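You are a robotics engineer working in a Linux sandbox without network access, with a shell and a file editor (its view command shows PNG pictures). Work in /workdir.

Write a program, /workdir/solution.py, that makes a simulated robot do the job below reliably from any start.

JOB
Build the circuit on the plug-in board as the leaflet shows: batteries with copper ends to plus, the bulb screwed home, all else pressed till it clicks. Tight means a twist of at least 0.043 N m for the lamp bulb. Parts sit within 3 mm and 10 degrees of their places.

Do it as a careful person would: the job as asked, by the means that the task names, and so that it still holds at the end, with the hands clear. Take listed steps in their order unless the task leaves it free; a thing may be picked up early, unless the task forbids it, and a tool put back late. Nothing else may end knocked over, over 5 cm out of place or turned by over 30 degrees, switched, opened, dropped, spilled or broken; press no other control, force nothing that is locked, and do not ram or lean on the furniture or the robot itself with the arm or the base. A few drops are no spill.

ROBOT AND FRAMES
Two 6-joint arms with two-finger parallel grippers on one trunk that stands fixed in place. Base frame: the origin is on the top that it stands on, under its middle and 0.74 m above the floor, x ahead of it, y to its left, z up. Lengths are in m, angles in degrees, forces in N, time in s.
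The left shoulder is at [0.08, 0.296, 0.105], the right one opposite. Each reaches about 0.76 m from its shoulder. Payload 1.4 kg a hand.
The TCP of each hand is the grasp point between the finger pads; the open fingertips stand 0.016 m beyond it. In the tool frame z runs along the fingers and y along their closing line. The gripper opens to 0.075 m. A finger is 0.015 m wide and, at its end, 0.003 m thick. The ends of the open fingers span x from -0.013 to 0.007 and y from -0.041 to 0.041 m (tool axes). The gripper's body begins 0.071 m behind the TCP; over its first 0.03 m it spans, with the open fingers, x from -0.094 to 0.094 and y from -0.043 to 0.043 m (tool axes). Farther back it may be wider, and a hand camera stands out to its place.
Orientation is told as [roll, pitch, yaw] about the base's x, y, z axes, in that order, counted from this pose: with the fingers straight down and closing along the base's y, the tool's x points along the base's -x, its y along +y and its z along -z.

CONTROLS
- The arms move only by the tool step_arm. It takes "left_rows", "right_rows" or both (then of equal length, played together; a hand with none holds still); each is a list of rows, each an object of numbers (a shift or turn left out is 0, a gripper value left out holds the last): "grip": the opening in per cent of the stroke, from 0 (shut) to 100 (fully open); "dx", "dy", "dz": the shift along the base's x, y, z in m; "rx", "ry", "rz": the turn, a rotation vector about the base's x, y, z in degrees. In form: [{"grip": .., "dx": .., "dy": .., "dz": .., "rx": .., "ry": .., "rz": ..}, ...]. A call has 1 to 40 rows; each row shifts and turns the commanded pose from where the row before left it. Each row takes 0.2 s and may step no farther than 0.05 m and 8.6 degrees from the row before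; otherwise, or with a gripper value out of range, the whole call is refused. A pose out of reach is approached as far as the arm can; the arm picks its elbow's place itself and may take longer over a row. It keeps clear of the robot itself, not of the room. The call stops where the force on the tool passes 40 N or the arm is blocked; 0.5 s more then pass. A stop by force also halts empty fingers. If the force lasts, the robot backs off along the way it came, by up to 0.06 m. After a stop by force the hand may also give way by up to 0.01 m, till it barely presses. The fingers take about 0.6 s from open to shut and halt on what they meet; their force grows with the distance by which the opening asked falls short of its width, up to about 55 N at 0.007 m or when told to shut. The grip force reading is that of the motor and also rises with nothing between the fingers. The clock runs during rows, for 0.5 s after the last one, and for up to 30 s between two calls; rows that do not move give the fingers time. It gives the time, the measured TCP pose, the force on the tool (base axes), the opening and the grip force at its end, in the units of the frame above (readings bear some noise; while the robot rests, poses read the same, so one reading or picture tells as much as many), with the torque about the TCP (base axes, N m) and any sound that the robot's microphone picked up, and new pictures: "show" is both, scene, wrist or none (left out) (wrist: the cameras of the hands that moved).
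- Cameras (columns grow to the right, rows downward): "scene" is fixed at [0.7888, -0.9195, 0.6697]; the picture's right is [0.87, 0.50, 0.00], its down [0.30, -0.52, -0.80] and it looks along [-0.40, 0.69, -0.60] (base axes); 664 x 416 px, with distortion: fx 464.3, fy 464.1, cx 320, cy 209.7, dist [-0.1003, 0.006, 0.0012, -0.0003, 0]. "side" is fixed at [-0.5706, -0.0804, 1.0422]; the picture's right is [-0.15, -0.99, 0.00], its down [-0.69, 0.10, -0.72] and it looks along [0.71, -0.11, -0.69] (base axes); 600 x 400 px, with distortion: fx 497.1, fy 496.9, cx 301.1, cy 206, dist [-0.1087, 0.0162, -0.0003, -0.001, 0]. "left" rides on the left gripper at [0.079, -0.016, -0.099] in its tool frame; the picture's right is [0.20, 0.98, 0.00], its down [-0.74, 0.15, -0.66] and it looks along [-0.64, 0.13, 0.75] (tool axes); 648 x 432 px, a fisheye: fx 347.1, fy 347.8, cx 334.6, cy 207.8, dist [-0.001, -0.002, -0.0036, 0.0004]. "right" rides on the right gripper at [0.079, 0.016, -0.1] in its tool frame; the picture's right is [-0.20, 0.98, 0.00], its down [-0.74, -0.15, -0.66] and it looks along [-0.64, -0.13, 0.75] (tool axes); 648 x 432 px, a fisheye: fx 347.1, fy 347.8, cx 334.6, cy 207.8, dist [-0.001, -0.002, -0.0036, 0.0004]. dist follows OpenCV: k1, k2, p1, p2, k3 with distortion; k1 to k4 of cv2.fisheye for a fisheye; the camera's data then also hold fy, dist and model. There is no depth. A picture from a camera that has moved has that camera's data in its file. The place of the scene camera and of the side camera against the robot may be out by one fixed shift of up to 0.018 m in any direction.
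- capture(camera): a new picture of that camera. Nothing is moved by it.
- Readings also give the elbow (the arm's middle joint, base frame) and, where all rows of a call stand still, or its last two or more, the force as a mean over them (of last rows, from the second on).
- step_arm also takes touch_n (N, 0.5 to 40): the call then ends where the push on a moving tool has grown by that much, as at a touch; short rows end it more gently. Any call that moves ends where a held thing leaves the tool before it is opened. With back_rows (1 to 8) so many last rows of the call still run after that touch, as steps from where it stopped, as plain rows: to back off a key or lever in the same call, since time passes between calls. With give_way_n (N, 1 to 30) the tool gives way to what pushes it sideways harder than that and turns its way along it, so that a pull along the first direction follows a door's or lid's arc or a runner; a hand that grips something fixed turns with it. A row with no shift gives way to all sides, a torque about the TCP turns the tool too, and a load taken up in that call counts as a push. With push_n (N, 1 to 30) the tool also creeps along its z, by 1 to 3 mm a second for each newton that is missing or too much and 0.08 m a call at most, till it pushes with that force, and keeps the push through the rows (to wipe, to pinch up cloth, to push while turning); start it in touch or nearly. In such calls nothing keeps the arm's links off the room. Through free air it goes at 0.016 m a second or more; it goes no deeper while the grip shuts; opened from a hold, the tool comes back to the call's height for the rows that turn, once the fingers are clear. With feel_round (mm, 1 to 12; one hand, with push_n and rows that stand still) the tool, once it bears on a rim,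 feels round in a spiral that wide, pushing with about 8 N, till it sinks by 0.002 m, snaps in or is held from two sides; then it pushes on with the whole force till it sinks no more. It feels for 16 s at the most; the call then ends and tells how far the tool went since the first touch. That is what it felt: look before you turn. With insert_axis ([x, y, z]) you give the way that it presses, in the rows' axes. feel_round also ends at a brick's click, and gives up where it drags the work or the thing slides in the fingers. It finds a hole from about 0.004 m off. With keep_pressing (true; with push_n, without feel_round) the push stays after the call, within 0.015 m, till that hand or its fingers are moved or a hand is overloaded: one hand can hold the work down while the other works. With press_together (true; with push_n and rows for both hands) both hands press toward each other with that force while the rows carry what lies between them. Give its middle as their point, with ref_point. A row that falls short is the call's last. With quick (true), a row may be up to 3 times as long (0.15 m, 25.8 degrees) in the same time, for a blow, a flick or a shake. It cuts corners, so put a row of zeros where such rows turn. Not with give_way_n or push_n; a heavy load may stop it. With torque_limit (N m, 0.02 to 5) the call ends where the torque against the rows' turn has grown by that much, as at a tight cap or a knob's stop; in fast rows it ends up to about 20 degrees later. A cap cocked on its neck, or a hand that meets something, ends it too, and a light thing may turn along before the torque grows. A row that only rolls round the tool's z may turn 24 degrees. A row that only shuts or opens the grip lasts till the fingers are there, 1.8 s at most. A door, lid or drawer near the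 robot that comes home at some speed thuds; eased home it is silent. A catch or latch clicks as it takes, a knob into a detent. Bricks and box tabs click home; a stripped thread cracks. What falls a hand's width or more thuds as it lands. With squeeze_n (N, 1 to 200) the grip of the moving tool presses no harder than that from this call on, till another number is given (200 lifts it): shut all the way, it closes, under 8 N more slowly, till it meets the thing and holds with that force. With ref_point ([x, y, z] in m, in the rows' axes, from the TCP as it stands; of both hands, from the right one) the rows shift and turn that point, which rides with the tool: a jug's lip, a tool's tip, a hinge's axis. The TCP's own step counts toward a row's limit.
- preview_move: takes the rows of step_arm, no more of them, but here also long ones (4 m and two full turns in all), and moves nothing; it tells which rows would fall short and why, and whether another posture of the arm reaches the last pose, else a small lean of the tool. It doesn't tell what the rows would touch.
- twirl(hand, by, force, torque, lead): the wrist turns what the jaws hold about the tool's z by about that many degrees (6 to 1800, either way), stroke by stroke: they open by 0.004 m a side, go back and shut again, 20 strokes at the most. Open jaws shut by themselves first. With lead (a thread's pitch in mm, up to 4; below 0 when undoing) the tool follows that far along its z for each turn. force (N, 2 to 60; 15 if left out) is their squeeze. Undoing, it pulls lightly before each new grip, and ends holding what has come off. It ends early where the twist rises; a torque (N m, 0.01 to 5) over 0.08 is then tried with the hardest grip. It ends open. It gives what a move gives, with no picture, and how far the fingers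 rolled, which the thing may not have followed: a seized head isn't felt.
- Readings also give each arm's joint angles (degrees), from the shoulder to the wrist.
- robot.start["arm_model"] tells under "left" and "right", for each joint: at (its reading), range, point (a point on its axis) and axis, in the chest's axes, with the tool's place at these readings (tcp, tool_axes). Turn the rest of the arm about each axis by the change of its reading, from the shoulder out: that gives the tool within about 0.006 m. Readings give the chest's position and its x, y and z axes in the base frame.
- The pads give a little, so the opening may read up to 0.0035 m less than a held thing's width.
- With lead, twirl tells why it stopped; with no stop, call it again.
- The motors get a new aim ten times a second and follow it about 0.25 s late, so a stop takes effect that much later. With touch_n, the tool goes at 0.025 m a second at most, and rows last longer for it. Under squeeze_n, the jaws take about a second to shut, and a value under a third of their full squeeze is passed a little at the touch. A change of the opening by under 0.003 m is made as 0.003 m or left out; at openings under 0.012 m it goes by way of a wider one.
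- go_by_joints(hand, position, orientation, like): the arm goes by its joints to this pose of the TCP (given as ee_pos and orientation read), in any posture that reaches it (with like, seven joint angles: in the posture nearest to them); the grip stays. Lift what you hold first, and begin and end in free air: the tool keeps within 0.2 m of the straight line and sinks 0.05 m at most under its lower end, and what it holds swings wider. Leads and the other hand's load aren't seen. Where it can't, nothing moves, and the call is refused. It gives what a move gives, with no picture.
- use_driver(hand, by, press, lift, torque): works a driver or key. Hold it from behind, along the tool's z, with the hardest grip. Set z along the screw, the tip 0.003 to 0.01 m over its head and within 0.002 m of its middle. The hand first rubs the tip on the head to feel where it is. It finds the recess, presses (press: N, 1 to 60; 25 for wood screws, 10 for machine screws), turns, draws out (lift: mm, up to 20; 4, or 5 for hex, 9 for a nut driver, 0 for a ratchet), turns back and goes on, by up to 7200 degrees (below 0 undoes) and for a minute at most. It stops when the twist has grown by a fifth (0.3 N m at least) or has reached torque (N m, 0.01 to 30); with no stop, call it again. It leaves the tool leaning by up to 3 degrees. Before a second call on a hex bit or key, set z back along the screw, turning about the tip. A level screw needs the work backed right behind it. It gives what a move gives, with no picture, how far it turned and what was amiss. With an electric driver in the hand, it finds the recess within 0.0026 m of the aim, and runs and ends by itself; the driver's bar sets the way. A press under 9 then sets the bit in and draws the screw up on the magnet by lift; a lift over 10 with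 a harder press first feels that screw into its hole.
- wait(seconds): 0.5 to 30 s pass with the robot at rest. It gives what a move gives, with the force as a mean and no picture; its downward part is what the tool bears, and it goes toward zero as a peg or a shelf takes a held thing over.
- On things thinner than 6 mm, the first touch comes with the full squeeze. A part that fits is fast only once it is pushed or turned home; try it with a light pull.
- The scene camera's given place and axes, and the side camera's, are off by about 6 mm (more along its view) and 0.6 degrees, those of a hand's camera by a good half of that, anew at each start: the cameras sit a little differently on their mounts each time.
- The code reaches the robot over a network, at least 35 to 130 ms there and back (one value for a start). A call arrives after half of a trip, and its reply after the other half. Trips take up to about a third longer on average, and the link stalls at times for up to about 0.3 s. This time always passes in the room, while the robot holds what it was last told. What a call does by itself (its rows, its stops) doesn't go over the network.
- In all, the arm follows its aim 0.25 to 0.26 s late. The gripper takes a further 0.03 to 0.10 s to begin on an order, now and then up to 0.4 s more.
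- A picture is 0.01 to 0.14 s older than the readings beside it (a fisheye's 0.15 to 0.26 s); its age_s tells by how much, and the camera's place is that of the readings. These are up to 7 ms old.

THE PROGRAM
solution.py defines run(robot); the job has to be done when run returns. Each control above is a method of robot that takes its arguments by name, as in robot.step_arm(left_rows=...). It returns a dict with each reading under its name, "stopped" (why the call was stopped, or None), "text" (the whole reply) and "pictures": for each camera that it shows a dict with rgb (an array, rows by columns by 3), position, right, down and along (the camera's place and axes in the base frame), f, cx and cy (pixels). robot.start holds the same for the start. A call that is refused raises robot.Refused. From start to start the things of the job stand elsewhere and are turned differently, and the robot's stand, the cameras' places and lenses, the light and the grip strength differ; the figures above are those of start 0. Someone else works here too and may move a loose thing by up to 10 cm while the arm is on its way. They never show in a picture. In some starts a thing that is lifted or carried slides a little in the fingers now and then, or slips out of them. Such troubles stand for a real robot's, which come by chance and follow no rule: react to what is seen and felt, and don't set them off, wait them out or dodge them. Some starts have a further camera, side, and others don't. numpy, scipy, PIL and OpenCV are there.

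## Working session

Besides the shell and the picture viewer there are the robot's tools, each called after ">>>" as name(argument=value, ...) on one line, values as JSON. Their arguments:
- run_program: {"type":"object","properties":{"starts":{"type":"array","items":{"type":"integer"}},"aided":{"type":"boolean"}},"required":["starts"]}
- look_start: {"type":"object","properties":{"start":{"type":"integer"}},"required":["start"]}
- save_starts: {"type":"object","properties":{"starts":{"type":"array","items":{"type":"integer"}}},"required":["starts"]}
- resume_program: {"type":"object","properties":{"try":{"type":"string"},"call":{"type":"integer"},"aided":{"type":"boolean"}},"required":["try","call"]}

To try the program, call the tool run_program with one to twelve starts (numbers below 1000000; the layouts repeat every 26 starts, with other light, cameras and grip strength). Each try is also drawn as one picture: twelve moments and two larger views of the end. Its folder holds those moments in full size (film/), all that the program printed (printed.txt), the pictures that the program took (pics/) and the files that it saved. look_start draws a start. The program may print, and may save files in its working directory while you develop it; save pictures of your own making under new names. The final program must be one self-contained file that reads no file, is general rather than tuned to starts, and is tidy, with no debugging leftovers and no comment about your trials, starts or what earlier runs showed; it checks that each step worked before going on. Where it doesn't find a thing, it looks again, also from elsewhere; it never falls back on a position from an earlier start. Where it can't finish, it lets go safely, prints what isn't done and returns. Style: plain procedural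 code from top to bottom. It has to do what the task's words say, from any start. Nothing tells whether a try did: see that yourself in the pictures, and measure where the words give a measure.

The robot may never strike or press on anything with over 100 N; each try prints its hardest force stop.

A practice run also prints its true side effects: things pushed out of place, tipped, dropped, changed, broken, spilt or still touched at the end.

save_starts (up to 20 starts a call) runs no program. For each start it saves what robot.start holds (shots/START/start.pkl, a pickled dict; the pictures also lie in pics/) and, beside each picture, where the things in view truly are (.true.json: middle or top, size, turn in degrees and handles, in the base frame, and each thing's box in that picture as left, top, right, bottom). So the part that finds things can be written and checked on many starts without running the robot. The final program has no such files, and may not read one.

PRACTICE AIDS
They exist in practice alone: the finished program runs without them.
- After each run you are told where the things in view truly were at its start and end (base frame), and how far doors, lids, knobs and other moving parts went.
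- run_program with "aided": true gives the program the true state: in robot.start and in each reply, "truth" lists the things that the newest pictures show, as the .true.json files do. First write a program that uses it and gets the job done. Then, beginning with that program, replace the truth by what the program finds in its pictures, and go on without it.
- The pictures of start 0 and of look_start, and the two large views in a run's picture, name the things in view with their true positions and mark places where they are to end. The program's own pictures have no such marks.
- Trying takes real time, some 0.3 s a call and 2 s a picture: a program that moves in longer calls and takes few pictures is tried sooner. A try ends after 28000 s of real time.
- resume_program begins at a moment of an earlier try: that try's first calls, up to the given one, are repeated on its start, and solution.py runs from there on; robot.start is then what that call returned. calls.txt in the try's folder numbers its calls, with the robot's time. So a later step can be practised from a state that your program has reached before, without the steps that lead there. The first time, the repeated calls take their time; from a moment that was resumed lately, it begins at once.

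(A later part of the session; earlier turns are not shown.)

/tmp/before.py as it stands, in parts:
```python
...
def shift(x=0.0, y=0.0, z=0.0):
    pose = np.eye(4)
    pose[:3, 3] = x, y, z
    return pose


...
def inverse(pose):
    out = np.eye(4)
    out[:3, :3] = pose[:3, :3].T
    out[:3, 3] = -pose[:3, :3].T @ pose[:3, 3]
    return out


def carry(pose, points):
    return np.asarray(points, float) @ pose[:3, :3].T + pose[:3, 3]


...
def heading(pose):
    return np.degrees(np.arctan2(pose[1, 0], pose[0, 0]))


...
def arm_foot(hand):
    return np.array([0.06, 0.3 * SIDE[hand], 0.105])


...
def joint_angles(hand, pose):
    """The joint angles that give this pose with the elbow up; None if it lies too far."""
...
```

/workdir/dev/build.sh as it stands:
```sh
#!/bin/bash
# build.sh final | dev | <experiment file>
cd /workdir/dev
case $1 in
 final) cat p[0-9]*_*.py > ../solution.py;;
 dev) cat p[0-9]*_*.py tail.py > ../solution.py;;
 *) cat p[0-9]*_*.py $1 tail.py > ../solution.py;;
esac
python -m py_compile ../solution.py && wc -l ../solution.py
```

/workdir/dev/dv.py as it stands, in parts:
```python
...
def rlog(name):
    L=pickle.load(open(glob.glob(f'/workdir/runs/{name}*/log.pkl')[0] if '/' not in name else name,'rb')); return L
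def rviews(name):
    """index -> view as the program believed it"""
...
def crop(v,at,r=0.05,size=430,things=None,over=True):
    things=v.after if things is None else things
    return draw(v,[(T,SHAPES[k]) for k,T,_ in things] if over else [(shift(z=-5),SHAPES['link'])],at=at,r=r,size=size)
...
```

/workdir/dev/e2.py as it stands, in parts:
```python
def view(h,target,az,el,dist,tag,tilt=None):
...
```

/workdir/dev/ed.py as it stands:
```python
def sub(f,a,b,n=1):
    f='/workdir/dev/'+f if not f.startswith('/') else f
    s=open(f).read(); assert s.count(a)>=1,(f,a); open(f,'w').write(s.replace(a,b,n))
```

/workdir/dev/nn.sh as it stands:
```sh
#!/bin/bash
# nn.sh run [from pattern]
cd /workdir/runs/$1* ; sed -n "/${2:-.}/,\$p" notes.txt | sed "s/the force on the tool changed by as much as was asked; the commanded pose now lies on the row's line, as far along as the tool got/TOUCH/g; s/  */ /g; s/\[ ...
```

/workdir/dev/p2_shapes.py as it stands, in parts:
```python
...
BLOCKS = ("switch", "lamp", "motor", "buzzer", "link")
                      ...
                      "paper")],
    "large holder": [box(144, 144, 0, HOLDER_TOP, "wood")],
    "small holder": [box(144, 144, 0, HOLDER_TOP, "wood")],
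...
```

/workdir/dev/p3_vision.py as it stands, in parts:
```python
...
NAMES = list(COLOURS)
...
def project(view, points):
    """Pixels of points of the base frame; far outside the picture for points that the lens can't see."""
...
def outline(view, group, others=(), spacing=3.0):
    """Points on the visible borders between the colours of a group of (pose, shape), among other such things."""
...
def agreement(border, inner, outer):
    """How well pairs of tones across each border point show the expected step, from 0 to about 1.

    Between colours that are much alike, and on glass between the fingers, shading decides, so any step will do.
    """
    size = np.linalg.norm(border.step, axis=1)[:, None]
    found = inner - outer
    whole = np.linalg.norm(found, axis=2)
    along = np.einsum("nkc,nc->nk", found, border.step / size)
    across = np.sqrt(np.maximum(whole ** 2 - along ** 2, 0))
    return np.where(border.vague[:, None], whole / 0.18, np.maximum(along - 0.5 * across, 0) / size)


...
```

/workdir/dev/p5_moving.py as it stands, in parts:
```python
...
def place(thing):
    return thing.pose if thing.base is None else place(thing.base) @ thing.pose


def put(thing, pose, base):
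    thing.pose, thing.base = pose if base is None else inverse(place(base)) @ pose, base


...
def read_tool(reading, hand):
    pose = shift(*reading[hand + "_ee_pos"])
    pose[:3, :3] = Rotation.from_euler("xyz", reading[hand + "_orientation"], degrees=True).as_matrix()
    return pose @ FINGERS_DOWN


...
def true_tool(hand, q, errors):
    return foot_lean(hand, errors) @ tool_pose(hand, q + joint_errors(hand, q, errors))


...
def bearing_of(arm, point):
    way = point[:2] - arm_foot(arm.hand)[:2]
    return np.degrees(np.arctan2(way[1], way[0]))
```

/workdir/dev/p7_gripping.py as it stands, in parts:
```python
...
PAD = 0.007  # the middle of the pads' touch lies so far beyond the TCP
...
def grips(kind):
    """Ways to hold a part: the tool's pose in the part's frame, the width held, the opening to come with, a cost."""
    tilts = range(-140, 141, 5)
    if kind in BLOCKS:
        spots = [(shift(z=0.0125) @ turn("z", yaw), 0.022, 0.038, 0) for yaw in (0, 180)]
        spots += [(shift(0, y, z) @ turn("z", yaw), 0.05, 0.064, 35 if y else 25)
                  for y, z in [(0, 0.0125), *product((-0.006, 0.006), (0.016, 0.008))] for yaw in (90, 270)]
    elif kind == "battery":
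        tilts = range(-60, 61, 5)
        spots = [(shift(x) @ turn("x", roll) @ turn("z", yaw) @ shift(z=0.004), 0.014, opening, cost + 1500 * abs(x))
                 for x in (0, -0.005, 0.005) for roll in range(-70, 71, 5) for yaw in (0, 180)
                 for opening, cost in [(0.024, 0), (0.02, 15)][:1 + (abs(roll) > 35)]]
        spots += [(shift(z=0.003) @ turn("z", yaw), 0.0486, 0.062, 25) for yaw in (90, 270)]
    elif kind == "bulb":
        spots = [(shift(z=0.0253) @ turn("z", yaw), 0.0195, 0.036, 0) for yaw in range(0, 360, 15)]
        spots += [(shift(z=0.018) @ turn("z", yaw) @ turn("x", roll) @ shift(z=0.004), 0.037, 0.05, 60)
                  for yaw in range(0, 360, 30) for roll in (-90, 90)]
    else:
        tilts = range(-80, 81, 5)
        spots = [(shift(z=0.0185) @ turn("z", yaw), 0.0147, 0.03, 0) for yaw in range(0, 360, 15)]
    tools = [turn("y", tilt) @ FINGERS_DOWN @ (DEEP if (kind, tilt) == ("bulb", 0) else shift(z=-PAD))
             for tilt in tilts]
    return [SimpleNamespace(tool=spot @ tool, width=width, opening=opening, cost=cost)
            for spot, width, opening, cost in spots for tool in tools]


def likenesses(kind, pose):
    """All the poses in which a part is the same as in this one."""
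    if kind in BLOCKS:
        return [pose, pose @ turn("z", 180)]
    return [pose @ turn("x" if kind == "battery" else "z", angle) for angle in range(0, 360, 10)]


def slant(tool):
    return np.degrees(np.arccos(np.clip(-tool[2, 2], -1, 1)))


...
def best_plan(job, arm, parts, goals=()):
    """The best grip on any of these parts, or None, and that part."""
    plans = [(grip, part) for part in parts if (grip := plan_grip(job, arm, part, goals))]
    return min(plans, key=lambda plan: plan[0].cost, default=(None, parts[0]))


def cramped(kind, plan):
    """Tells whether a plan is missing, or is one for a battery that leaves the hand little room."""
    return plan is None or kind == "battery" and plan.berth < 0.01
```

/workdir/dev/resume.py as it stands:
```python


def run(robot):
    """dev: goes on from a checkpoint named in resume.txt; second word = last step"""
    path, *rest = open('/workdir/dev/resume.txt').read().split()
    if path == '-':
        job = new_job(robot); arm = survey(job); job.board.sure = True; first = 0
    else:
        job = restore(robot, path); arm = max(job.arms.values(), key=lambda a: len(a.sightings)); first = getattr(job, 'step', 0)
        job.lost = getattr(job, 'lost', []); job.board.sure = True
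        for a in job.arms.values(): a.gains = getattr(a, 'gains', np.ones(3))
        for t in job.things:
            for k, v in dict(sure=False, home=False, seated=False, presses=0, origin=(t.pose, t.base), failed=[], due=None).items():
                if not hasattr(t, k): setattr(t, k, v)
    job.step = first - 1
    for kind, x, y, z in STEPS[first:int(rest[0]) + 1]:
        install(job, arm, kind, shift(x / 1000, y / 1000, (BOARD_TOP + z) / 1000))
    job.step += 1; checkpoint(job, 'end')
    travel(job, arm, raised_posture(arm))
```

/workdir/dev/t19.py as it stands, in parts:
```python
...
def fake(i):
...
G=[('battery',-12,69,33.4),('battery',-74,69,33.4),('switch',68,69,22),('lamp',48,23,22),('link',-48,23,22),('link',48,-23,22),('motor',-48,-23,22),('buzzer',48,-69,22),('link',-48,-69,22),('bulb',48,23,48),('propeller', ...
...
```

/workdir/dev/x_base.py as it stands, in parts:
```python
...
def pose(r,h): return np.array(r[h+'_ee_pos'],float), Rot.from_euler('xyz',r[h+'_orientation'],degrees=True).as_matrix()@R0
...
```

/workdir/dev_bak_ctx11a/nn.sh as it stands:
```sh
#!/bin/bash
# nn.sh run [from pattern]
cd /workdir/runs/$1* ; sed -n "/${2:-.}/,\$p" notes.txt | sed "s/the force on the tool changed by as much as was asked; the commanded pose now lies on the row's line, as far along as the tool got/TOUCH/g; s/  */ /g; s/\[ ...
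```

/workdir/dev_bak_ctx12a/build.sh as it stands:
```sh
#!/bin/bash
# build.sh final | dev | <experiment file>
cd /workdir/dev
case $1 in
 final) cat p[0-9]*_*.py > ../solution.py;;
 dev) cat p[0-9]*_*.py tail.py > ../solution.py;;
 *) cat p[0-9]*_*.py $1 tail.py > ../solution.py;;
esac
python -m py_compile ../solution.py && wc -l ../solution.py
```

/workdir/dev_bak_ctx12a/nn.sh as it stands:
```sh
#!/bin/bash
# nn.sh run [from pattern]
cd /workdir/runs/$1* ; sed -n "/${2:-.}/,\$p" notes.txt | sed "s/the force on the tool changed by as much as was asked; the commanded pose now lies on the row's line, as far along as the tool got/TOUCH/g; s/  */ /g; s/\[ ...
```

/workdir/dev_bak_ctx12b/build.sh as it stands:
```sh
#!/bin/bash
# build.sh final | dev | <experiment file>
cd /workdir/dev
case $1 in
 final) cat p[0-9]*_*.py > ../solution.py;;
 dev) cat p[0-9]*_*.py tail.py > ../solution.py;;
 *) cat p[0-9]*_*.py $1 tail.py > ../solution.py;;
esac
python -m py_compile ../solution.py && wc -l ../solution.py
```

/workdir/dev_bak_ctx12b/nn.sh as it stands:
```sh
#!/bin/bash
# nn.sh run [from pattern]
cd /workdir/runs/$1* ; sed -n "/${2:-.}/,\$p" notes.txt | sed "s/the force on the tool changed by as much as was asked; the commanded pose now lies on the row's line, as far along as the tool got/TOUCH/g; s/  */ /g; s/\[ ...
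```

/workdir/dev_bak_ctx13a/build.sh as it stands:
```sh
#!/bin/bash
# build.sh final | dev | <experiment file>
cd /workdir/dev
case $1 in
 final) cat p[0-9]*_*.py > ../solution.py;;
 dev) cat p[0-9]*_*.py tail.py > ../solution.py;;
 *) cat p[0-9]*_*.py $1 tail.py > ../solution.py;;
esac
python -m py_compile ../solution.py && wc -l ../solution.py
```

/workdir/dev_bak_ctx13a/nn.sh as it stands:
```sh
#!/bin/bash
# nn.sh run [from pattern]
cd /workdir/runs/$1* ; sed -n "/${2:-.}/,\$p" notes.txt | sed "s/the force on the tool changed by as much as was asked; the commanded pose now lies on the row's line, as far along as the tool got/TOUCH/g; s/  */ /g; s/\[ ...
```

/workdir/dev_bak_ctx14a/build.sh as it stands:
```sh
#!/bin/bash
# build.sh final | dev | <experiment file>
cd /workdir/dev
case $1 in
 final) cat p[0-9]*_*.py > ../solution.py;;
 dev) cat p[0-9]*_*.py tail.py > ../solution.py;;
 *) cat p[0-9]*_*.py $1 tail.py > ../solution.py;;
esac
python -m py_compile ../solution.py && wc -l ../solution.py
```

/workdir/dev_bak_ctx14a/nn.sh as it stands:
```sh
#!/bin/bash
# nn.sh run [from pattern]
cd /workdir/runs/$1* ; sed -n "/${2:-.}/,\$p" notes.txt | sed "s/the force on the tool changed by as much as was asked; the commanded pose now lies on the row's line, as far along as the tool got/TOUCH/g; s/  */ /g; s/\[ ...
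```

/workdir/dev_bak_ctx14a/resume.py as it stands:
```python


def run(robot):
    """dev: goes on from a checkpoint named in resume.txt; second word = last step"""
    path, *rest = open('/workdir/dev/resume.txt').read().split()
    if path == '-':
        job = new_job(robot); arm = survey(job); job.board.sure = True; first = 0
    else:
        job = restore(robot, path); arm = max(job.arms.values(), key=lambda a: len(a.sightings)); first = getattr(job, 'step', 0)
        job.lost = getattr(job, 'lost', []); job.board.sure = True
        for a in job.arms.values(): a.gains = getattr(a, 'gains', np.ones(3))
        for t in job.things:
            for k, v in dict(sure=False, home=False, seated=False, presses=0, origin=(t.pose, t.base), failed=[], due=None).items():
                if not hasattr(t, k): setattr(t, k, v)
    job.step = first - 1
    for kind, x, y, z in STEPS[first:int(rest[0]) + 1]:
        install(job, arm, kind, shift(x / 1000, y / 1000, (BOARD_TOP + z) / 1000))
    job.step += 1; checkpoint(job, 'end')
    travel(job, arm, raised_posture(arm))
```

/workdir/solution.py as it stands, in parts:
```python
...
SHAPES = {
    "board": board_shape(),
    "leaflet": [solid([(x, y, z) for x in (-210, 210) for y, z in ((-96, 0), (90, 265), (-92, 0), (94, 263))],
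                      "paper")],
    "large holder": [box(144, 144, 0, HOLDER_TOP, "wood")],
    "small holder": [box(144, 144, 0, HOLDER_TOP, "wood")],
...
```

```bash
cd /workdir/dev; ./nn.sh 052 . 150 | grep -v "stops so far" | grep -v "refit_part\|follow\|learn\|detect\|snap\|patches\|advance\|move press" | cut -c1-140 | head -120
```

```text
0 t90 checkpoint step0
10 t108 take battery gap 12.9 miss [0.12 0. -1.2 0. 0.32 0. ]
12 t112 DROP mid [611.96 -175.31 108.69]
14 t114 insert Trouble: the battery slipped out
20 t122 identify battery True [620.49 -171.41 6.9 ] tilt 0.0 None
27 t133 take battery gap 12.9 miss [-0.38 -0. -0.2 -0. -0.01 0. ]
35 t142 move insert z 52.06 sl 5.59 n 2 F [-1.3 -1.4 -0.2] T [0.01 0.02 -0.04]
35 t142 insert battery slant 5.59 [-0.45 0.44 6.99 0.38 0.06 0.25] F [-1.3 -1.4 -0.2]
37 t144 press_home battery True [-2.17 0.51 -0. ] turn [0.27 0.3 0.18] F [0.4 0.6 -2.2]
40 t147 install battery DONE
40 t147 checkpoint step1
50 t162 take Trouble: the battery has been missed
57 t172 identify battery True [787.83 -344.54 21.76] tilt 0.86 battery holder
69 t188 take Trouble: the battery has been missed
76 t199 identify battery True [797.45 -342.81 20.48] tilt 0.75 battery holder
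88 t216 take Trouble: the battery has been missed
95 t226 identify battery True [796.59 -340.73 19.88] tilt 0.34 battery holder
105 t243 take battery gap 12.6 miss [1.64 -0. -0.24 0. 0.22 0. ]
107 t250 DROP hover [383.5 -50.57 91.25]
109 t252 insert Trouble: the battery slipped out
115 t260 identify battery True [403.36 -61.47 29.71] tilt 0.0 None
122 t271 take battery gap 13.3 miss [0.39 0. 1.29 0. -0.3 0. ]
125 t274 insert Trouble: the battery has slid in the fingers
131 t288 set_down battery [300.97 -367.52 12.57]
137 t293 identify battery True [316.26 -372.91 6.9 ] tilt 0.0 None
144 t300 take battery gap 13.3 miss [0.05 0. 0.03 0. 0.22 0. ]
152 t312 move insert z 50.23 sl 0.38 n 2 F [-0.7 0. 1.1] T [-0.02 -0.02 -0.04]
152 t312 insert battery slant 0.38 [-0.69 -0.4 5.59 -0.11 0.26 0.06] F [-0.7 0. 1.1]
154 t315 press_home battery True [-1.71 -0.37 -0. ] turn [0.27 0.44 0.18] F [0.9 1.3 0.1]
157 t318 install battery DONE
157 t318 checkpoint step2
166 t331 take switch gap 21.1 miss [0.57 0. 0.12 0. 0.1 0. ]
168 t335 DROP hover [497.02 -145.94 78.66]
170 t338 insert Trouble: the switch slipped out
176 t352 identify switch True [470.58 -161.71 35.79] tilt 90.0 None
183 t389 take switch gap 49.3 miss [0. 0. -0.06 0. 0.17 0. ]
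190 t402 set_down switch [185.16 -240.15 11.63]
196 t416 identify switch True [189.11 -240.85 11.94] tilt 90.0 None
203 t428 take switch gap 49.0 miss [0.57 0. 0.35 0. 0.11 0. ]
211 t441 move insert z 54.28 sl 51.61 n 2 F [0.5 -0.4 2.8] T [-0.03 0.09 -0.05]
218 t447 move insert z 52.95 sl 50.22 n 2 F [0.2 -1.5 3.9] T [-0.05 0.23 0.05]
225 t453 move insert z 53.03 sl 50.51 n 2 F [-0.3 -0.2 4.4] T [-0.05 0.16 0.01]
232 t460 move insert z 53.91 sl 51.41 n 2 F [-0.6 0. 1.7] T [-0.02 0.09 -0.04]
239 t467 move insert z 53.09 sl 50.22 n 2 F [-2.7 -1.2 3.1] T [-0.14 0.09 -0.05]
246 t473 move insert z 53.94 sl 51.52 n 2 F [-0.1 -0.1 3.1] T [0. 0.12 -0.03]
253 t479 move insert z 54.16 sl 51.69 n 2 F [1.1 0.5 2. ] T [-0.01 0.08 -0.04]
260 t486 move insert z 54.1 sl 51.54 n 2 F [0.6 -1.6 2.7] T [-0.02 0.07 -0.03]
267 t492 move insert z 54.12 sl 51.29 n 2 F [0. 0.4 2.1] T [-0.02 0.11 -0.02]
274 t498 move insert z 54.22 sl 51.35 n 2 F [-0.9 0.1 2.8] T [-0.02 0.12 -0.03]
281 t504 move insert z 54.28 sl 51.12 n 2 F [-0.1 -1.1 2.5] T [-0.03 0.16 -0.02]
288 t511 move insert z 52.57 sl 50.6 n 2 F [-0.1 -1.9 3.9] T [0.02 0.11 0.04]
295 t517 move insert z 54.21 sl 51.42 n 2 F [-0.2 0.2 3.3] T [-0.02 0.16 -0.07]
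302 t524 move insert z 54.21 sl 51.32 n 2 F [-0.5 -0.2 2.4] T [-0.06 0.13 -0.03]
309 t530 move insert z 54.14 sl 51.2 n 2 F [-0.2 0.6 2.7] T [-0.04 0.11 -0.01]
311 t532 insert Trouble: the switch doesn't enter its seat
317 t543 set_down switch [300.5 -368.9 12.99]
323 t555 identify switch True [285.61 -350.97 13.22] tilt 90.0 None
330 t593 take switch gap 49.0 miss [-0.56 0. 0.57 -0. 0.48 -0. ]
332 t595 ! play<move<w<travel {'right hand out of reach, approached as far as the arm can': "row 30 (row 30: the arm would meet the robot's 
332 t603 set_down Trouble: the arm was stopped on its way
338 t616 set_down switch [300.86 -359.99 15.4 ]
344 t628 identify switch True [304.1 -361.69 11.69] tilt 90.0 None
351 t639 take switch gap 49.0 miss [1.06 -0. -0.12 -0. 0.23 0. ]
359 t653 move insert z 46.31 sl 49.73 n 2 F [-0.5 0.7 0.2] T [0. 0.05 -0.06]
359 t653 insert switch slant 49.73 [-0.65 -0.41 4.27 0.01 0.24 0.1 ] F [-0.5 0.7 0.2]
370 t669 take switch gap 21.1 miss [0.1 0. 1.24 0. -0.19 0. ]
373 t674 press_home switch True [0.83 -0.36 0. ] turn [0.09 -0.21 0.11] F [5. 2.7 2.1]
376 t677 install switch DONE
376 t677 checkpoint end
```

```bash
cd /workdir/dev && ./nn.sh 052 step1 200 | grep -v "stops so far" | awk '$1<=105' | grep -v "patches\|advance" | awk '!/refit_part/ || $1<=50' | cut -c1-190 | head -60; echo; ./nn.sh 041_start486 step1 200 | grep -v "stops so far" | head -14 | cut -c1-190
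```

```text
40 t147 checkpoint step1
43 t153 follow battery holder [1.73 2.97 -0.61 -0.31 -0.02 -2.68] 0.85 256 0.8 z -2.06
43 t153 refit_part battery [-0.54 -0.26 0.34 0.14 0.02 -0.45] 0.74 85 0.78
45 t155 follow battery holder [-2.2 -0.46 0.53 0.21 -0.02 -0.08] 0.79 297 0.77 z -1.55
45 t155 refit_part battery [1.13 0.68 -0.37 0.05 0.01 0.59] 0.76 100 0.75
50 t162 take Trouble: the battery has been missed
57 t172 identify battery True [787.83 -344.54 21.76] tilt 0.86 battery holder
59 t174 follow battery holder [2.99 5.49 6.79 0.24 0.18 -2.01] 0.79 123 0.65 z 5.34
59 t174 learn battery holder [771.29 -350.98 5.34] -84.04 share 0.79 123 col 0.65 [-0. -0.02 1.12 0.96 -1.69 -1.11]
62 t180 follow battery holder [-4.75 5.98 -7.28 -0.23 -0.15 0.01] 0.84 254 0.81 z -2.76
64 t182 follow battery holder [0.61 -1.5 -0.02 0.01 -0.03 0.11] 0.81 306 0.76 z -2.79
69 t188 take Trouble: the battery has been missed
76 t199 identify battery True [797.45 -342.81 20.48] tilt 0.75 battery holder
78 t201 follow battery holder [3.3 1.05 2.4 0.15 0.07 -1.16] 0.68 110 0.71 z -0.37
78 t201 learn battery holder [776.34 -349.48 -0.37] -85.07 share 0.68 110 col 0.71 [0. -0.04 1.13 0.95 -1.69 -1.11]
81 t207 follow battery holder [-4.16 -1.11 -4.33 -0.59 0.04 0.22] 0.81 259 0.78 z -4.9
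83 t209 follow battery holder [-1.65 -0.78 1.66 0.09 0.06 0.07] 0.76 300 0.71 z -3.25
88 t216 take Trouble: the battery has been missed
95 t226 identify battery True [796.59 -340.73 19.88] tilt 0.34 battery holder
97 t228 follow battery holder [2. 2.65 3.92 0.07 0.45 -2.7 ] 0.71 143 0.74 z 0.69
97 t228 learn battery holder [776.71 -345.58 0.69] -87.48 share 0.71 143 col 0.74 [-0. -0.07 1.13 0.95 -1.69 -1.11]
100 t237 follow battery holder [5.32 -3.15 -3.14 0.01 0.52 0.27] 0.66 209 0.66 z -2.7
102 t239 follow battery holder [0.72 -1.42 0.86 -0.36 0.31 -0.65] 0.68 224 0.52 z -1.86
105 t243 take battery gap 12.6 miss [1.64 -0. -0.24 0. 0.22 0. ]

66 t132 checkpoint step1
69 t138 follow battery holder [0.59 1.33 -2.15 -0.25 0.06 2.09] 0.82 259 0.85 z -1.72
69 t138 refit_part battery [-0.04 0.26 -0.11 0.04 0. -0.29] 0.82 84 0.82
71 t140 follow battery holder [0.9 -1.03 0.29 0.31 0.17 -0.03] 0.77 312 0.78 z -1.43
71 t140 refit_part battery [0.34 0.11 0.09 -0.09 -0.01 0.26] 0.69 103 0.74
76 t146 take Trouble: the battery has been missed
76 t146 advance Trouble: the battery has been missed
78 t150 patches battery wrist 1 [791. -340. 11.]
80 t151 patches battery wrist 1 [773. -336. 20.]
80 t151 refit_part battery [0.99 3.92 0.58 0.09 0.01 -0.8 ] 0.95 55 0.7
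82 t154 refit_part battery [0.04 0.42 -0.38 -1.06 0.94 3.38] 0.48 48 0.84
82 t154 refit_part battery [-0.91 -1.32 -0.3 0. 0.02 -0.3 ] 0.52 46 0.73
82 t154 refit_part battery [-0.45 -0.64 -0.29 -0.07 -0.02 0.48] 0.54 48 0.72
82 t154 refit_part battery [-0.91 -2.29 -0.31 -0.6 0.04 1.28] 0.7 43 0.79
```

```bash
cd /workdir/dev && cat > t107.py <<'E'
from dv import *
L=rlog('052')
for a,b in ((43,50),(63,69),(82,88),(100,106)):
  for i in range(a,b):
    n,st,kw,r,sn=L[i]
    if n!='step_arm': continue
    q=joint_angles('right',read_tool(r,'right')); T=true_tool('right',q,sn['errors']['right'])
    B=[T_ for k,T_,bb in L[a+1][4]['things'] if k=='battery' and bb!='board'][0]
    loc=carry(inverse(B),carry(T,(0,0,PAD)))*1e3
    print(i+1,st[:22].ljust(22),'q',np.round(q),'pad in batt',np.round(loc,1),'sl %.0f'%slant(T),'y',np.round(B[:3,:3].T@T[:3,1],2),'gap %.1f'%(r['right_finger_gap']*1e3),'F',np.round(r['right_force'],0),r['stopped'])
  print()
V=rviews('052'); at=np.array([.791,-.343,.02])
ims=[crop(V[k],at,r=.06,size=400) for k in (43,45,102)]
cv2.imwrite('/workdir/v/a.jpg',np.hstack(ims),[1,85])
E
python t107.py
```

```text
44 play<move<w<take<w<fet q [ -2.  57.  60.   5.  83. -95.] pad in batt [ -5.5 -34.   24.3] sl 56 y [ 0.   -0.57 -0.82] gap 24.1 F [-4. -0. -0.] None
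46 play<move<w<take<w<fet q [ -2.  69.  42.  11.  84. -94.] pad in batt [-6.2 -1.   7.7] sl 57 y [-0.01 -0.56 -0.83] gap 24.1 F [-4.  0.  0.] None
47 play<move<w<slide<take q [ -1.  69.  43.  10.  84. -95.] pad in batt [-6.4 -0.8  7.7] sl 57 y [ 0.01 -0.55 -0.83] gap 23.8 F [3. 1. 1.] None
48 play<take<w<fetch<adva q [ -1.  69.  43.  10.  84. -94.] pad in batt [-6.8 -3.8  1.4] sl 56 y [ 0.   -0.57 -0.82] gap 0.0 F [ 0. -1.  0.] None
49 play<open_to<let_go<ta q [ -1.  69.  43.   9.  84. -95.] pad in batt [-6.7  0.3 10.8] sl 57 y [ 0.01 -0.55 -0.84] gap 23.8 F [3. 0. 2.] None
50 play<move<w<let_go<tak q [ -2.  51.  70.   2.  83. -95.] pad in batt [ -8.3 -58.3  26.7] sl 54 y [ 0.   -0.59 -0.81] gap 24.1 F [ 3.  0. -1.] None

65 play<move<w<take<w<fet q [ -1.  75.  30.  17.  86. -93.] pad in batt [-1.7 -1.3  9.8] sl 56 y [ 0.   -0.57 -0.82] gap 24.1 F [-8. -1.  0.] None
66 play<move<w<slide<take q [ -1.  74.  31.  15.  86. -93.] pad in batt [-7.8  0.3  9.3] sl 57 y [ 0.01 -0.56 -0.83] gap 23.8 F [1. 0. 2.] None
67 play<take<w<fetch<adva q [ -1.  74.  31.  16.  86. -93.] pad in batt [-7.  -0.9  6.1] sl 56 y [ 0.01 -0.57 -0.83] gap 0.0 F [-3. -1.  2.] None
68 play<open_to<let_go<ta q [ -1.  75.  30.  16.  86. -93.] pad in batt [-7.1  1.8 11.7] sl 57 y [ 0.01 -0.55 -0.83] gap 23.8 F [ 2. -1.  2.] None
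69 play<move<w<let_go<tak q [ -1.  54.  66.   4.  85. -93.] pad in batt [-10.9 -57.9  24.7] sl 54 y [ 0.  -0.6 -0.8] gap 24.1 F [10.  0. -1.] None

84 play<move<w<take<w<fet q [ -1.  75.  29.  18.  87. -92.] pad in batt [-2.2 -0.8 10.2] sl 56 y [ 0.   -0.56 -0.83] gap 24.1 F [-6. -0.  1.] None
85 play<move<w<slide<take q [ -0.  74.  33.  15.  87. -92.] pad in batt [-6.8 -0.7  8.8] sl 57 y [ 0.   -0.55 -0.83] gap 23.8 F [ 2. -0.  2.] None
86 play<take<w<fetch<adva q [ -0.  74.  31.  16.  87. -92.] pad in batt [-7.  -1.3  6.4] sl 56 y [ 0.   -0.56 -0.83] gap 0.0 F [-3.  0.  2.] None
87 play<open_to<let_go<ta q [ -0.  74.  31.  16.  87. -92.] pad in batt [-6.9  0.9 11.7] sl 57 y [ 0.01 -0.55 -0.83] gap 23.8 F [ 2. -0.  2.] None
88 play<move<w<let_go<tak q [ -1.  54.  65.   5.  86. -92.] pad in batt [-11.2 -57.8  22.7] sl 54 y [ 0.  -0.6 -0.8] gap 24.1 F [ 4.  1. -0.] None

101 play<move<w<take<w<fet q [  4.  60.  59.  -2. 128.  94.] pad in batt [-34.  -33.4  20.3] sl 66 y [0.01 0.49 0.87] gap 20.1 F [-2. -1.  0.] None
103 play<move<w<take<w<fet q [  1.  73.  37.   8. 125.  92.] pad in batt [-4.8 -2.3  6.4] sl 65 y [0.01 0.5  0.87] gap 20.1 F [-10.   0.   1.] None
104 play<move<w<slide<take q [  1.  72.  39.   5. 125.  92.] pad in batt [-5.2 -2.2  6.3] sl 66 y [0.01 0.49 0.87] gap 20.1 F [-3.  0.  1.] None
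105 play<take<w<fetch<adva q [  1.  72.  40.   5. 125.  92.] pad in batt [-5.4 -2.7  4.6] sl 66 y [0.01 0.49 0.87] gap 12.6 F [3. 0. 0.] None
106 play<move<w<lift<fetch q [  1.  71.  37.  12. 125.  92.] pad in batt [-3.7 -8.2 22.7] sl 64 y [0.01 0.53 0.85] gap 12.6 F [-0.  0. -2.] None
```

```bash
cd /workdir/dev && cat > t108.py <<'E'
# inclination of the closing line at the battery grips
from t19 import *
for i in range(int(sys.argv[1]),26,2):
    job,arm=fake(i); s='%2d'%i
    for t in job.things:
        if t.kind in BLOCKS and t.base.kind=='large holder' and len(sys.argv)>2: t.pose=shift(z=-1)
    tray=[t for t in job.things if t.kind=='battery holder'][0]
    s+=' tray r%.0f rel yaw %3.0f'%(1e3*np.linalg.norm((tray.pose[:3,3]-arm_foot(arm.hand))[:2]),(heading(tray.pose)-bearing_of(arm,tray.pose[:3,3])+90)%180-90)
    for k,*g in G[:2]:
        g=job.board.pose@shift(*np.array(g)/1e3); goals=likenesses(k,g); parts=[p for p in job.things if p.kind==k and not p.home]
        b,p=best_plan(job,arm,parts,goals); via=''
        if cramped(k,b): b,p=best_plan(job,arm,parts); via='T'
        if b is None: s+=' | none'
        else:
            T=place(p)@b.tool; s+=' | sl %2.0f roll %2.0f op %2.0f c %3.0f b %2.0f %1s'%(slant(T),np.degrees(np.arcsin(abs(T[2,1]))),b.opening*1e3,b.cost,b.berth*1e3,via)
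        put(p,g,job.board); p.home=True
    print(s,flush=True)
E
(timeout 560 python t108.py 0 x > /tmp/a.txt & timeout 560 python t108.py 1 x > /tmp/b.txt; wait); sort -n /tmp/a.txt /tmp/b.txt; grep -c "take Trouble: the battery has been missed" ../runs/0{33,34,38,41}*/notes.txt | grep -v ":0"; grep -h -c missed ../runs/042*/printed.txt
```

```text
 0 tray r610 rel yaw -46 | sl 33 roll 15 op 24 c  55 b 37   | sl 40 roll 20 op 24 c  69 b 24  
 1 tray r687 rel yaw -17 | sl 55 roll 35 op 24 c 110 b 17   | sl 55 roll  0 op 24 c  95 b  8 T
 2 tray r704 rel yaw -22 | sl 57 roll 20 op 24 c 158 b  1 T | none
 3 tray r659 rel yaw -39 | sl 42 roll 25 op 24 c  75 b 21   | sl 48 roll 40 op 24 c  90 b 19  
 4 tray r643 rel yaw  -2 | sl 42 roll 15 op 24 c  86 b 15   | sl 45 roll  0 op 24 c  72 b  8 T
 5 tray r676 rel yaw -16 | sl 47 roll 15 op 24 c 117 b  4 T | sl 54 roll 40 op 24 c 141 b  2 T
 6 tray r679 rel yaw -22 | sl 52 roll 30 op 24 c  97 b 19   | sl 48 roll 30 op 24 c 104 b  8 T
 7 tray r618 rel yaw  -1 | sl 40 roll  0 op 24 c  61 b 20   | sl 40 roll  0 op 24 c  62 b 20  
 8 tray r562 rel yaw -31 | sl 22 roll 10 op 24 c  34 b 45   | sl 27 roll 10 op 24 c  43 b 35  
 9 tray r675 rel yaw -31 | sl 48 roll 35 op 24 c  91 b 14   | sl 52 roll 30 op 24 c  94 b 24  
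10 tray r674 rel yaw -64 | sl 31 roll 30 op 24 c  58 b 30   | sl 45 roll 45 op 24 c  76 b 18  
11 tray r702 rel yaw -45 | sl 52 roll 30 op 24 c  94 b 23   | sl 57 roll 40 op 24 c 112 b 19  
12 tray r636 rel yaw -37 | sl 38 roll 15 op 24 c  62 b 26   | sl 41 roll 30 op 24 c  79 b 24  
13 tray r425 rel yaw -63 | sl  0 roll  0 op 24 c   5 b 35   | sl  0 roll  0 op 24 c   7 b 24  
14 tray r461 rel yaw -51 | sl  5 roll  5 op 24 c  10 b 67   | sl 10 roll 10 op 24 c  13 b 64  
15 tray r633 rel yaw -36 | sl 38 roll 15 op 24 c  61 b 21   | sl 42 roll 25 op 24 c  76 b 14  
16 tray r354 rel yaw -71 | sl  0 roll  0 op 24 c   4 b 35   | sl  5 roll  0 op 24 c  12 b 16  
17 tray r679 rel yaw -15 | sl 52 roll 30 op 24 c 100 b 19   | sl 55 roll  0 op 24 c  74 b 10 T
18 tray r711 rel yaw -75 | sl 45 roll 45 op 24 c  73 b 21   | sl 55 roll 55 op 24 c  99 b 16  
19 tray r447 rel yaw  -9 | sl  5 roll  0 op 24 c   9 b 72   | sl  5 roll  0 op 24 c   9 b 72  
20 tray r701 rel yaw -35 | sl 51 roll 35 op 24 c  98 b 18   | sl 57 roll 45 op 24 c 116 b 16  
21 tray r611 rel yaw -25 | sl 33 roll 15 op 24 c  55 b 37   | sl 38 roll 15 op 24 c  61 b 26  
22 tray r398 rel yaw -19 | sl  0 roll  0 op 24 c   2 b 44   | sl 10 roll 10 op 24 c  20 b 45  
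23 tray r581 rel yaw -35 | sl 27 roll 10 op 24 c  42 b 35   | sl 31 roll 10 op 24 c  53 b 24  
24 tray r675 rel yaw  -6 | sl 69 roll 60 op 20 c 185 b  1 T | none
25 tray r653 rel yaw -47 | sl 38 roll 25 op 24 c  72 b 31   | sl 45 roll 35 op 24 c  87 b 24  
../runs/041_start486/notes.txt:1
0
0
```

```bash
cd /workdir/dev && python - <<'E'
from ed import sub
sub('p7_gripping.py','''[(0.024, 0), (0.02, 15)][:1 + (abs(roll) > 35)]]''','''[(0.024, 0), (0.02, 15 * (abs(roll) < 50))][:1 + (abs(roll) > 35)]]''')
E
echo "041_start486/cp_step1.pkl 1" > resume.txt && ./build.sh resume.py
```

```text
2078 ../solution.py
```

>>> resume_program(try="041_start486", call=66)

```text
start 486: the program ran to its end; ended at 164 s after 22 calls; force stops 0; side effects: none; picture: runs/053_start486/film.png
truly, at the start (base frame, m): circuit board middle [0.413, -0.161, 0.02], turned -41.0 degrees; battery middle [0.747, -0.365, 0.023], turned -80.0 degrees; battery middle [0.791, -0.357, 0.023], turned -80.0 degrees; switch block middle [0.511, -0.45, 0.035], turned -37.0 degrees; link block middle [0.235, -0.078, 0.03], turned -48.0 degrees; lamp block middle [0.447, -0.402, 0.036], turned -37.0 degrees; motor block middle [0.221, 0.004, 0.048], turned -48.0 degrees; link block middle [0.495, -0.338, 0.03], turned -37.0 degrees; link block middle [0.559, -0.386, 0.03], turned -37.0 degrees; buzzer block middle [0.302, -0.018, 0.035], turned -48.0 degrees; lamp bulb middle [0.113, 0.04, 0.03], turned -35.0 degrees; toy propeller middle [0.148, 0.082, 0.023], turned -35.0 degrees; large block holder middle [0.503, -0.394, 0.013], turned -37.0 degrees; bulb holder middle [0.134, 0.07, 0.011], turned -35.0 degrees; leaflet middle [0.536, 0.069, 0.133], turned -42.0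 degrees; small block holder middle [0.245, -0.022, 0.013], turned -48.0 degrees
truly, at the end (base frame, m): circuit board middle [0.414, -0.162, 0.02], turned -41.0 degrees; battery middle [0.45, -0.102, 0.033], turned -40.0 degrees; battery middle [0.403, -0.061, 0.033], turned -41.0 degrees; switch block middle [0.511, -0.45, 0.035], turned -37.0 degrees; link block middle [0.235, -0.078, 0.03], turned -48.0 degrees; lamp block middle [0.447, -0.402, 0.036], turned -37.0 degrees; motor block middle [0.221, 0.004, 0.048], turned -48.0 degrees; link block middle [0.495, -0.338, 0.03], turned -37.0 degrees; link block middle [0.559, -0.386, 0.03], turned -37.0 degrees; buzzer block middle [0.302, -0.018, 0.035], turned -48.0 degrees; lamp bulb middle [0.113, 0.04, 0.03], turned -35.0 degrees; toy propeller middle [0.148, 0.082, 0.023], turned -35.0 degrees
calls 23 pics 5 real 36 cpu 2
```

```bash
cd /workdir/dev && ./nn.sh 053 . 120 | grep "take\|insert"; echo "052_start486/cp_step1.pkl 1" > resume.txt
```

```text
8 t143 take battery gap 12.9 miss [1.22 -0. 0.26 -0. 0.19 -0. ]
16 t155 move insert z 49.46 sl 11.75 n 2 F [-3.8 -2.8 -0.8] T [-0.01 -0.06 -0.03]
16 t155 insert battery slant 11.75 [-1.26 0.65 5.07 0.06 0.36 0.17] F [-3.8 -2.8 -0.8]
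```

>>> resume_program(try="052_start486", call=81)

```text
start 486: the program ran to its end; ended at 180 s after 22 calls; force stops 0; side effects: none; picture: runs/054_start486/film.png
truly, at the start (base frame, m): circuit board middle [0.413, -0.161, 0.02], turned -41.0 degrees; battery middle [0.747, -0.365, 0.023], turned -80.0 degrees; battery middle [0.791, -0.357, 0.023], turned -80.0 degrees; switch block middle [0.511, -0.45, 0.035], turned -37.0 degrees; link block middle [0.235, -0.078, 0.03], turned -48.0 degrees; lamp block middle [0.447, -0.402, 0.036], turned -37.0 degrees; motor block middle [0.221, 0.004, 0.048], turned -48.0 degrees; link block middle [0.495, -0.338, 0.03], turned -37.0 degrees; link block middle [0.559, -0.386, 0.03], turned -37.0 degrees; buzzer block middle [0.302, -0.018, 0.035], turned -48.0 degrees; lamp bulb middle [0.113, 0.04, 0.03], turned -35.0 degrees; toy propeller middle [0.148, 0.082, 0.023], turned -35.0 degrees; large block holder middle [0.503, -0.394, 0.013], turned -37.0 degrees; bulb holder middle [0.134, 0.07, 0.011], turned -35.0 degrees; leaflet middle [0.536, 0.069, 0.133], turned -42.0 degrees; small block holder middle [0.245, -0.022, 0.013], turned -48.0 degrees
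truly, at the end (base frame, m): circuit board middle [0.414, -0.162, 0.02], turned -41.0 degrees; battery middle [0.45, -0.101, 0.033], turned -40.0 degrees; battery middle [0.403, -0.061, 0.034], turned -41.0 degrees; switch block middle [0.511, -0.45, 0.035], turned -37.0 degrees; link block middle [0.235, -0.078, 0.03], turned -48.0 degrees; lamp block middle [0.447, -0.402, 0.036], turned -37.0 degrees; motor block middle [0.221, 0.004, 0.048], turned -48.0 degrees; link block middle [0.495, -0.338, 0.03], turned -37.0 degrees; link block middle [0.559, -0.386, 0.03], turned -37.0 degrees; buzzer block middle [0.302, -0.018, 0.035], turned -48.0 degrees; lamp bulb middle [0.113, 0.04, 0.03], turned -35.0 degrees; toy propeller middle [0.148, 0.082, 0.023], turned -35.0 degrees
calls 23 pics 5 real 39 cpu 2
```

```bash
cd /workdir/dev && ./build.sh final && cp -r ../dev ../dev_bak_ctx14b && python - <<'E'
import ast,re
s=open('/workdir/solution.py').read(); t=ast.parse(s)
print('lines',s.count('\n'),'long',[i+1 for i,l in enumerate(s.split('\n')) if len(l)>120])
names=[n.name for n in t.body if isinstance(n,(ast.FunctionDef,ast.ClassDef))]
for n in t.body:
    if isinstance(n,ast.Assign): names+=[x.id for tt in n.targets for x in ast.walk(tt) if isinstance(x,ast.Name)]
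    if isinstance(n,(ast.Import,ast.ImportFrom)): names+=[a.asname or a.name for a in n.names]
print('unused',[n for n in names if len(re.findall(r'\b'+n+r'\b',s))<2],'dups',[n for n in set(names) if names.count(n)>1])
for f in ast.walk(t):
    if isinstance(f,ast.FunctionDef):
        loads={x.id for x in ast.walk(f) if isinstance(x,ast.Name) and isinstance(x.ctx,ast.Load)}
        st={x.id for x in ast.walk(f) if isinstance(x,ast.Name) and isinstance(x.ctx,ast.Store)}|{a.arg for a in f.args.args}
        if st-loads-{'_'}: print(f.name,st-loads-{'_'})
print([l for l in s.split('\n') if re.search(r'open\(|pickle|truth|note\(|\brun \d|start \d|layout',l)])
E
sed -n '/^def outline/,/^def agreement/p' ../solution.py
```

```text
1994 ../solution.py
lines 1994 long []
unused ['run'] dups []
[]
def outline(view, group, others=(), spacing=3.0):
    """Points on the visible borders between the colours of a group of (pose, shape), among other such things."""
    eye = view.pose[:3, 3]
    points, ways, outward, colours, mirrored, dark = [], [], [], [], [], []
    for pose, shape in group:
        local_eye = carry(inverse(pose), eye)
        for part in shape:
            distance = np.linalg.norm(local_eye - part.middle)
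            if part.printed and part.width * view.focal[0] < 1.8 * distance:
                continue
            facing = np.einsum("esk,ek->es", part.sides, local_eye - part.ends[:, 0]) / distance
            rim = (facing[:, 0] > part.gloss) != (facing[:, 1] > part.gloss)
            first, along = part.ends[rim, 0], part.ends[rim, 1] - part.ends[rim, 0]
            length = np.linalg.norm(along, axis=1)
            steps = length * view.focal[0] / np.linalg.norm(local_eye - first - along / 2, axis=1) / spacing
            total = np.r_[0, np.cumsum(steps)]
            marks = np.arange(0.5, total[-1])
            edge = np.searchsorted(total, marks) - 1
            local = first[edge] + along[edge] * ((marks - total[edge]) / steps[edge])[:, None]
            points.append(carry(pose, local))
            ways.append(along[edge] / length[edge, None] @ pose[:3, :3].T)
            outward.append((local - part.corners.mean(0)) @ pose[:3, :3].T)
            colours.append(np.full(len(edge), NAMES.index(part.colour)))
            mirrored.append(facing[rim].min(1)[edge] > 0)
            dark.append(np.full(len(edge), part.gloss > 0 and part.colour == "black"))
    points, ways, outward, colours, mirrored, dark = map(np.concatenate,
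                                                         (points, ways, outward, colours, mirrored, dark))
    pixels = project(view, points)
    normals = (project(view, points + 1e-4 * ways) - pixels)[:, ::-1] * (1, -1)
    normals /= np.linalg.norm(normals, axis=1)[:, None] + 1e-12
    normals *= np.sign(((project(view, points + 0.01 * outward) - pixels) * normals).sum(1))[:, None]
    keep = in_picture(view, pixels, 3)
    points, pixels, normals, colours, mirrored, dark = (a[keep]
                                                        for a in (points, pixels, normals, colours, mirrored, dark))
    behind, keep = colours, np.zeros(len(points), bool)
    if len(points):
        probes = pixels[:, None] + normals[:, None] * np.array([-0.4, 1.0, -4, 4, 9])[:, None]
        depth, seen = cast(eye, sight_lines(view, probes), [*group, *others, *view.hand])
        depth, seen = depth.reshape(-1, 5) - np.linalg.norm(points - eye, axis=1)[:, None], seen.reshape(-1, 5)
        behind = np.where(mirrored, seen[:, 4], seen[:, 1])
        keep = (seen[:, 0] == colours) & (depth[:, :2].min(1) > -0.006) & (seen[:, :4] != NAMES.index("hand")).all(1)
        keep &= np.linalg.norm(TONES[colours] - TONES[behind], axis=1) > (0.01 if view.fisheye else FAINT)
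    step = TONES[colours] - TONES[behind]
    vague = (np.linalg.norm(step, axis=1) <= FAINT) | dark & (behind == NAMES.index("table")) & (not view.holding)
    vague |= (colours == NAMES.index("glass")) & view.holding
    return SimpleNamespace(points=points[keep], pixels=pixels[keep], normals=normals[keep], step=step[keep],
                           vague=vague[keep])


def agreement(border, inner, outer):
```

```bash
cd /workdir/dev && python - <<'E'
from ed import sub
sub('p3_vision.py','''    eye = view.pose[:3, 3]
    points, ways, outward, colours, mirrored, dark = [], [], [], [], [], []
''','''    eye, pieces = view.pose[:3, 3], []
''')
s=open('p3_vision.py').read(); a=s.index('            points.append(carry(pose, local))'); b=s.index('    pixels = project(view, points)\n    normals')
s=s[:a]+'''            pieces.append((carry(pose, local), along[edge] / length[edge, None] @ pose[:3, :3].T,
                           (local - part.corners.mean(0)) @ pose[:3, :3].T,
                           np.full(len(edge), NAMES.index(part.colour)), facing[rim].min(1)[edge] > 0,
                           np.full(len(edge), part.gloss > 0 and part.colour == "black")))
    points, ways, outward, *traits = map(np.concatenate, zip(*pieces))
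'''+s[b:]
open('p3_vision.py','w').write(s)
sub('p3_vision.py','''(a[keep]
                                                        for a in (points, pixels, normals, colours, mirrored, dark))''','''(a[keep] for a in (points, pixels, normals, *traits))''')
sub('p3_vision.py','''    Between colours that are much alike, and on glass between the fingers, shading decides, so any step will do.
''','''    Any step will do where shading decides: between like colours, on held glass, and at a black block on the table.
''')
E
cat > t109.py <<'E'
from dv import *
V=rviews('054'); 
for k in sorted(V)[:4]:
    v=V[k]; b=outline(v,[(T,SHAPES[kk]) for kk,T,_ in v.after]); print(k,len(b.points),b.vague.sum())
E
python t109.py; ./build.sh final; awk 'length>120' ../solution.py; cp p*.py ../dev_bak_ctx14b/
```

```text
3 257 169
5 297 198
11 1453 158
13 1468 128
1989 ../solution.py
```

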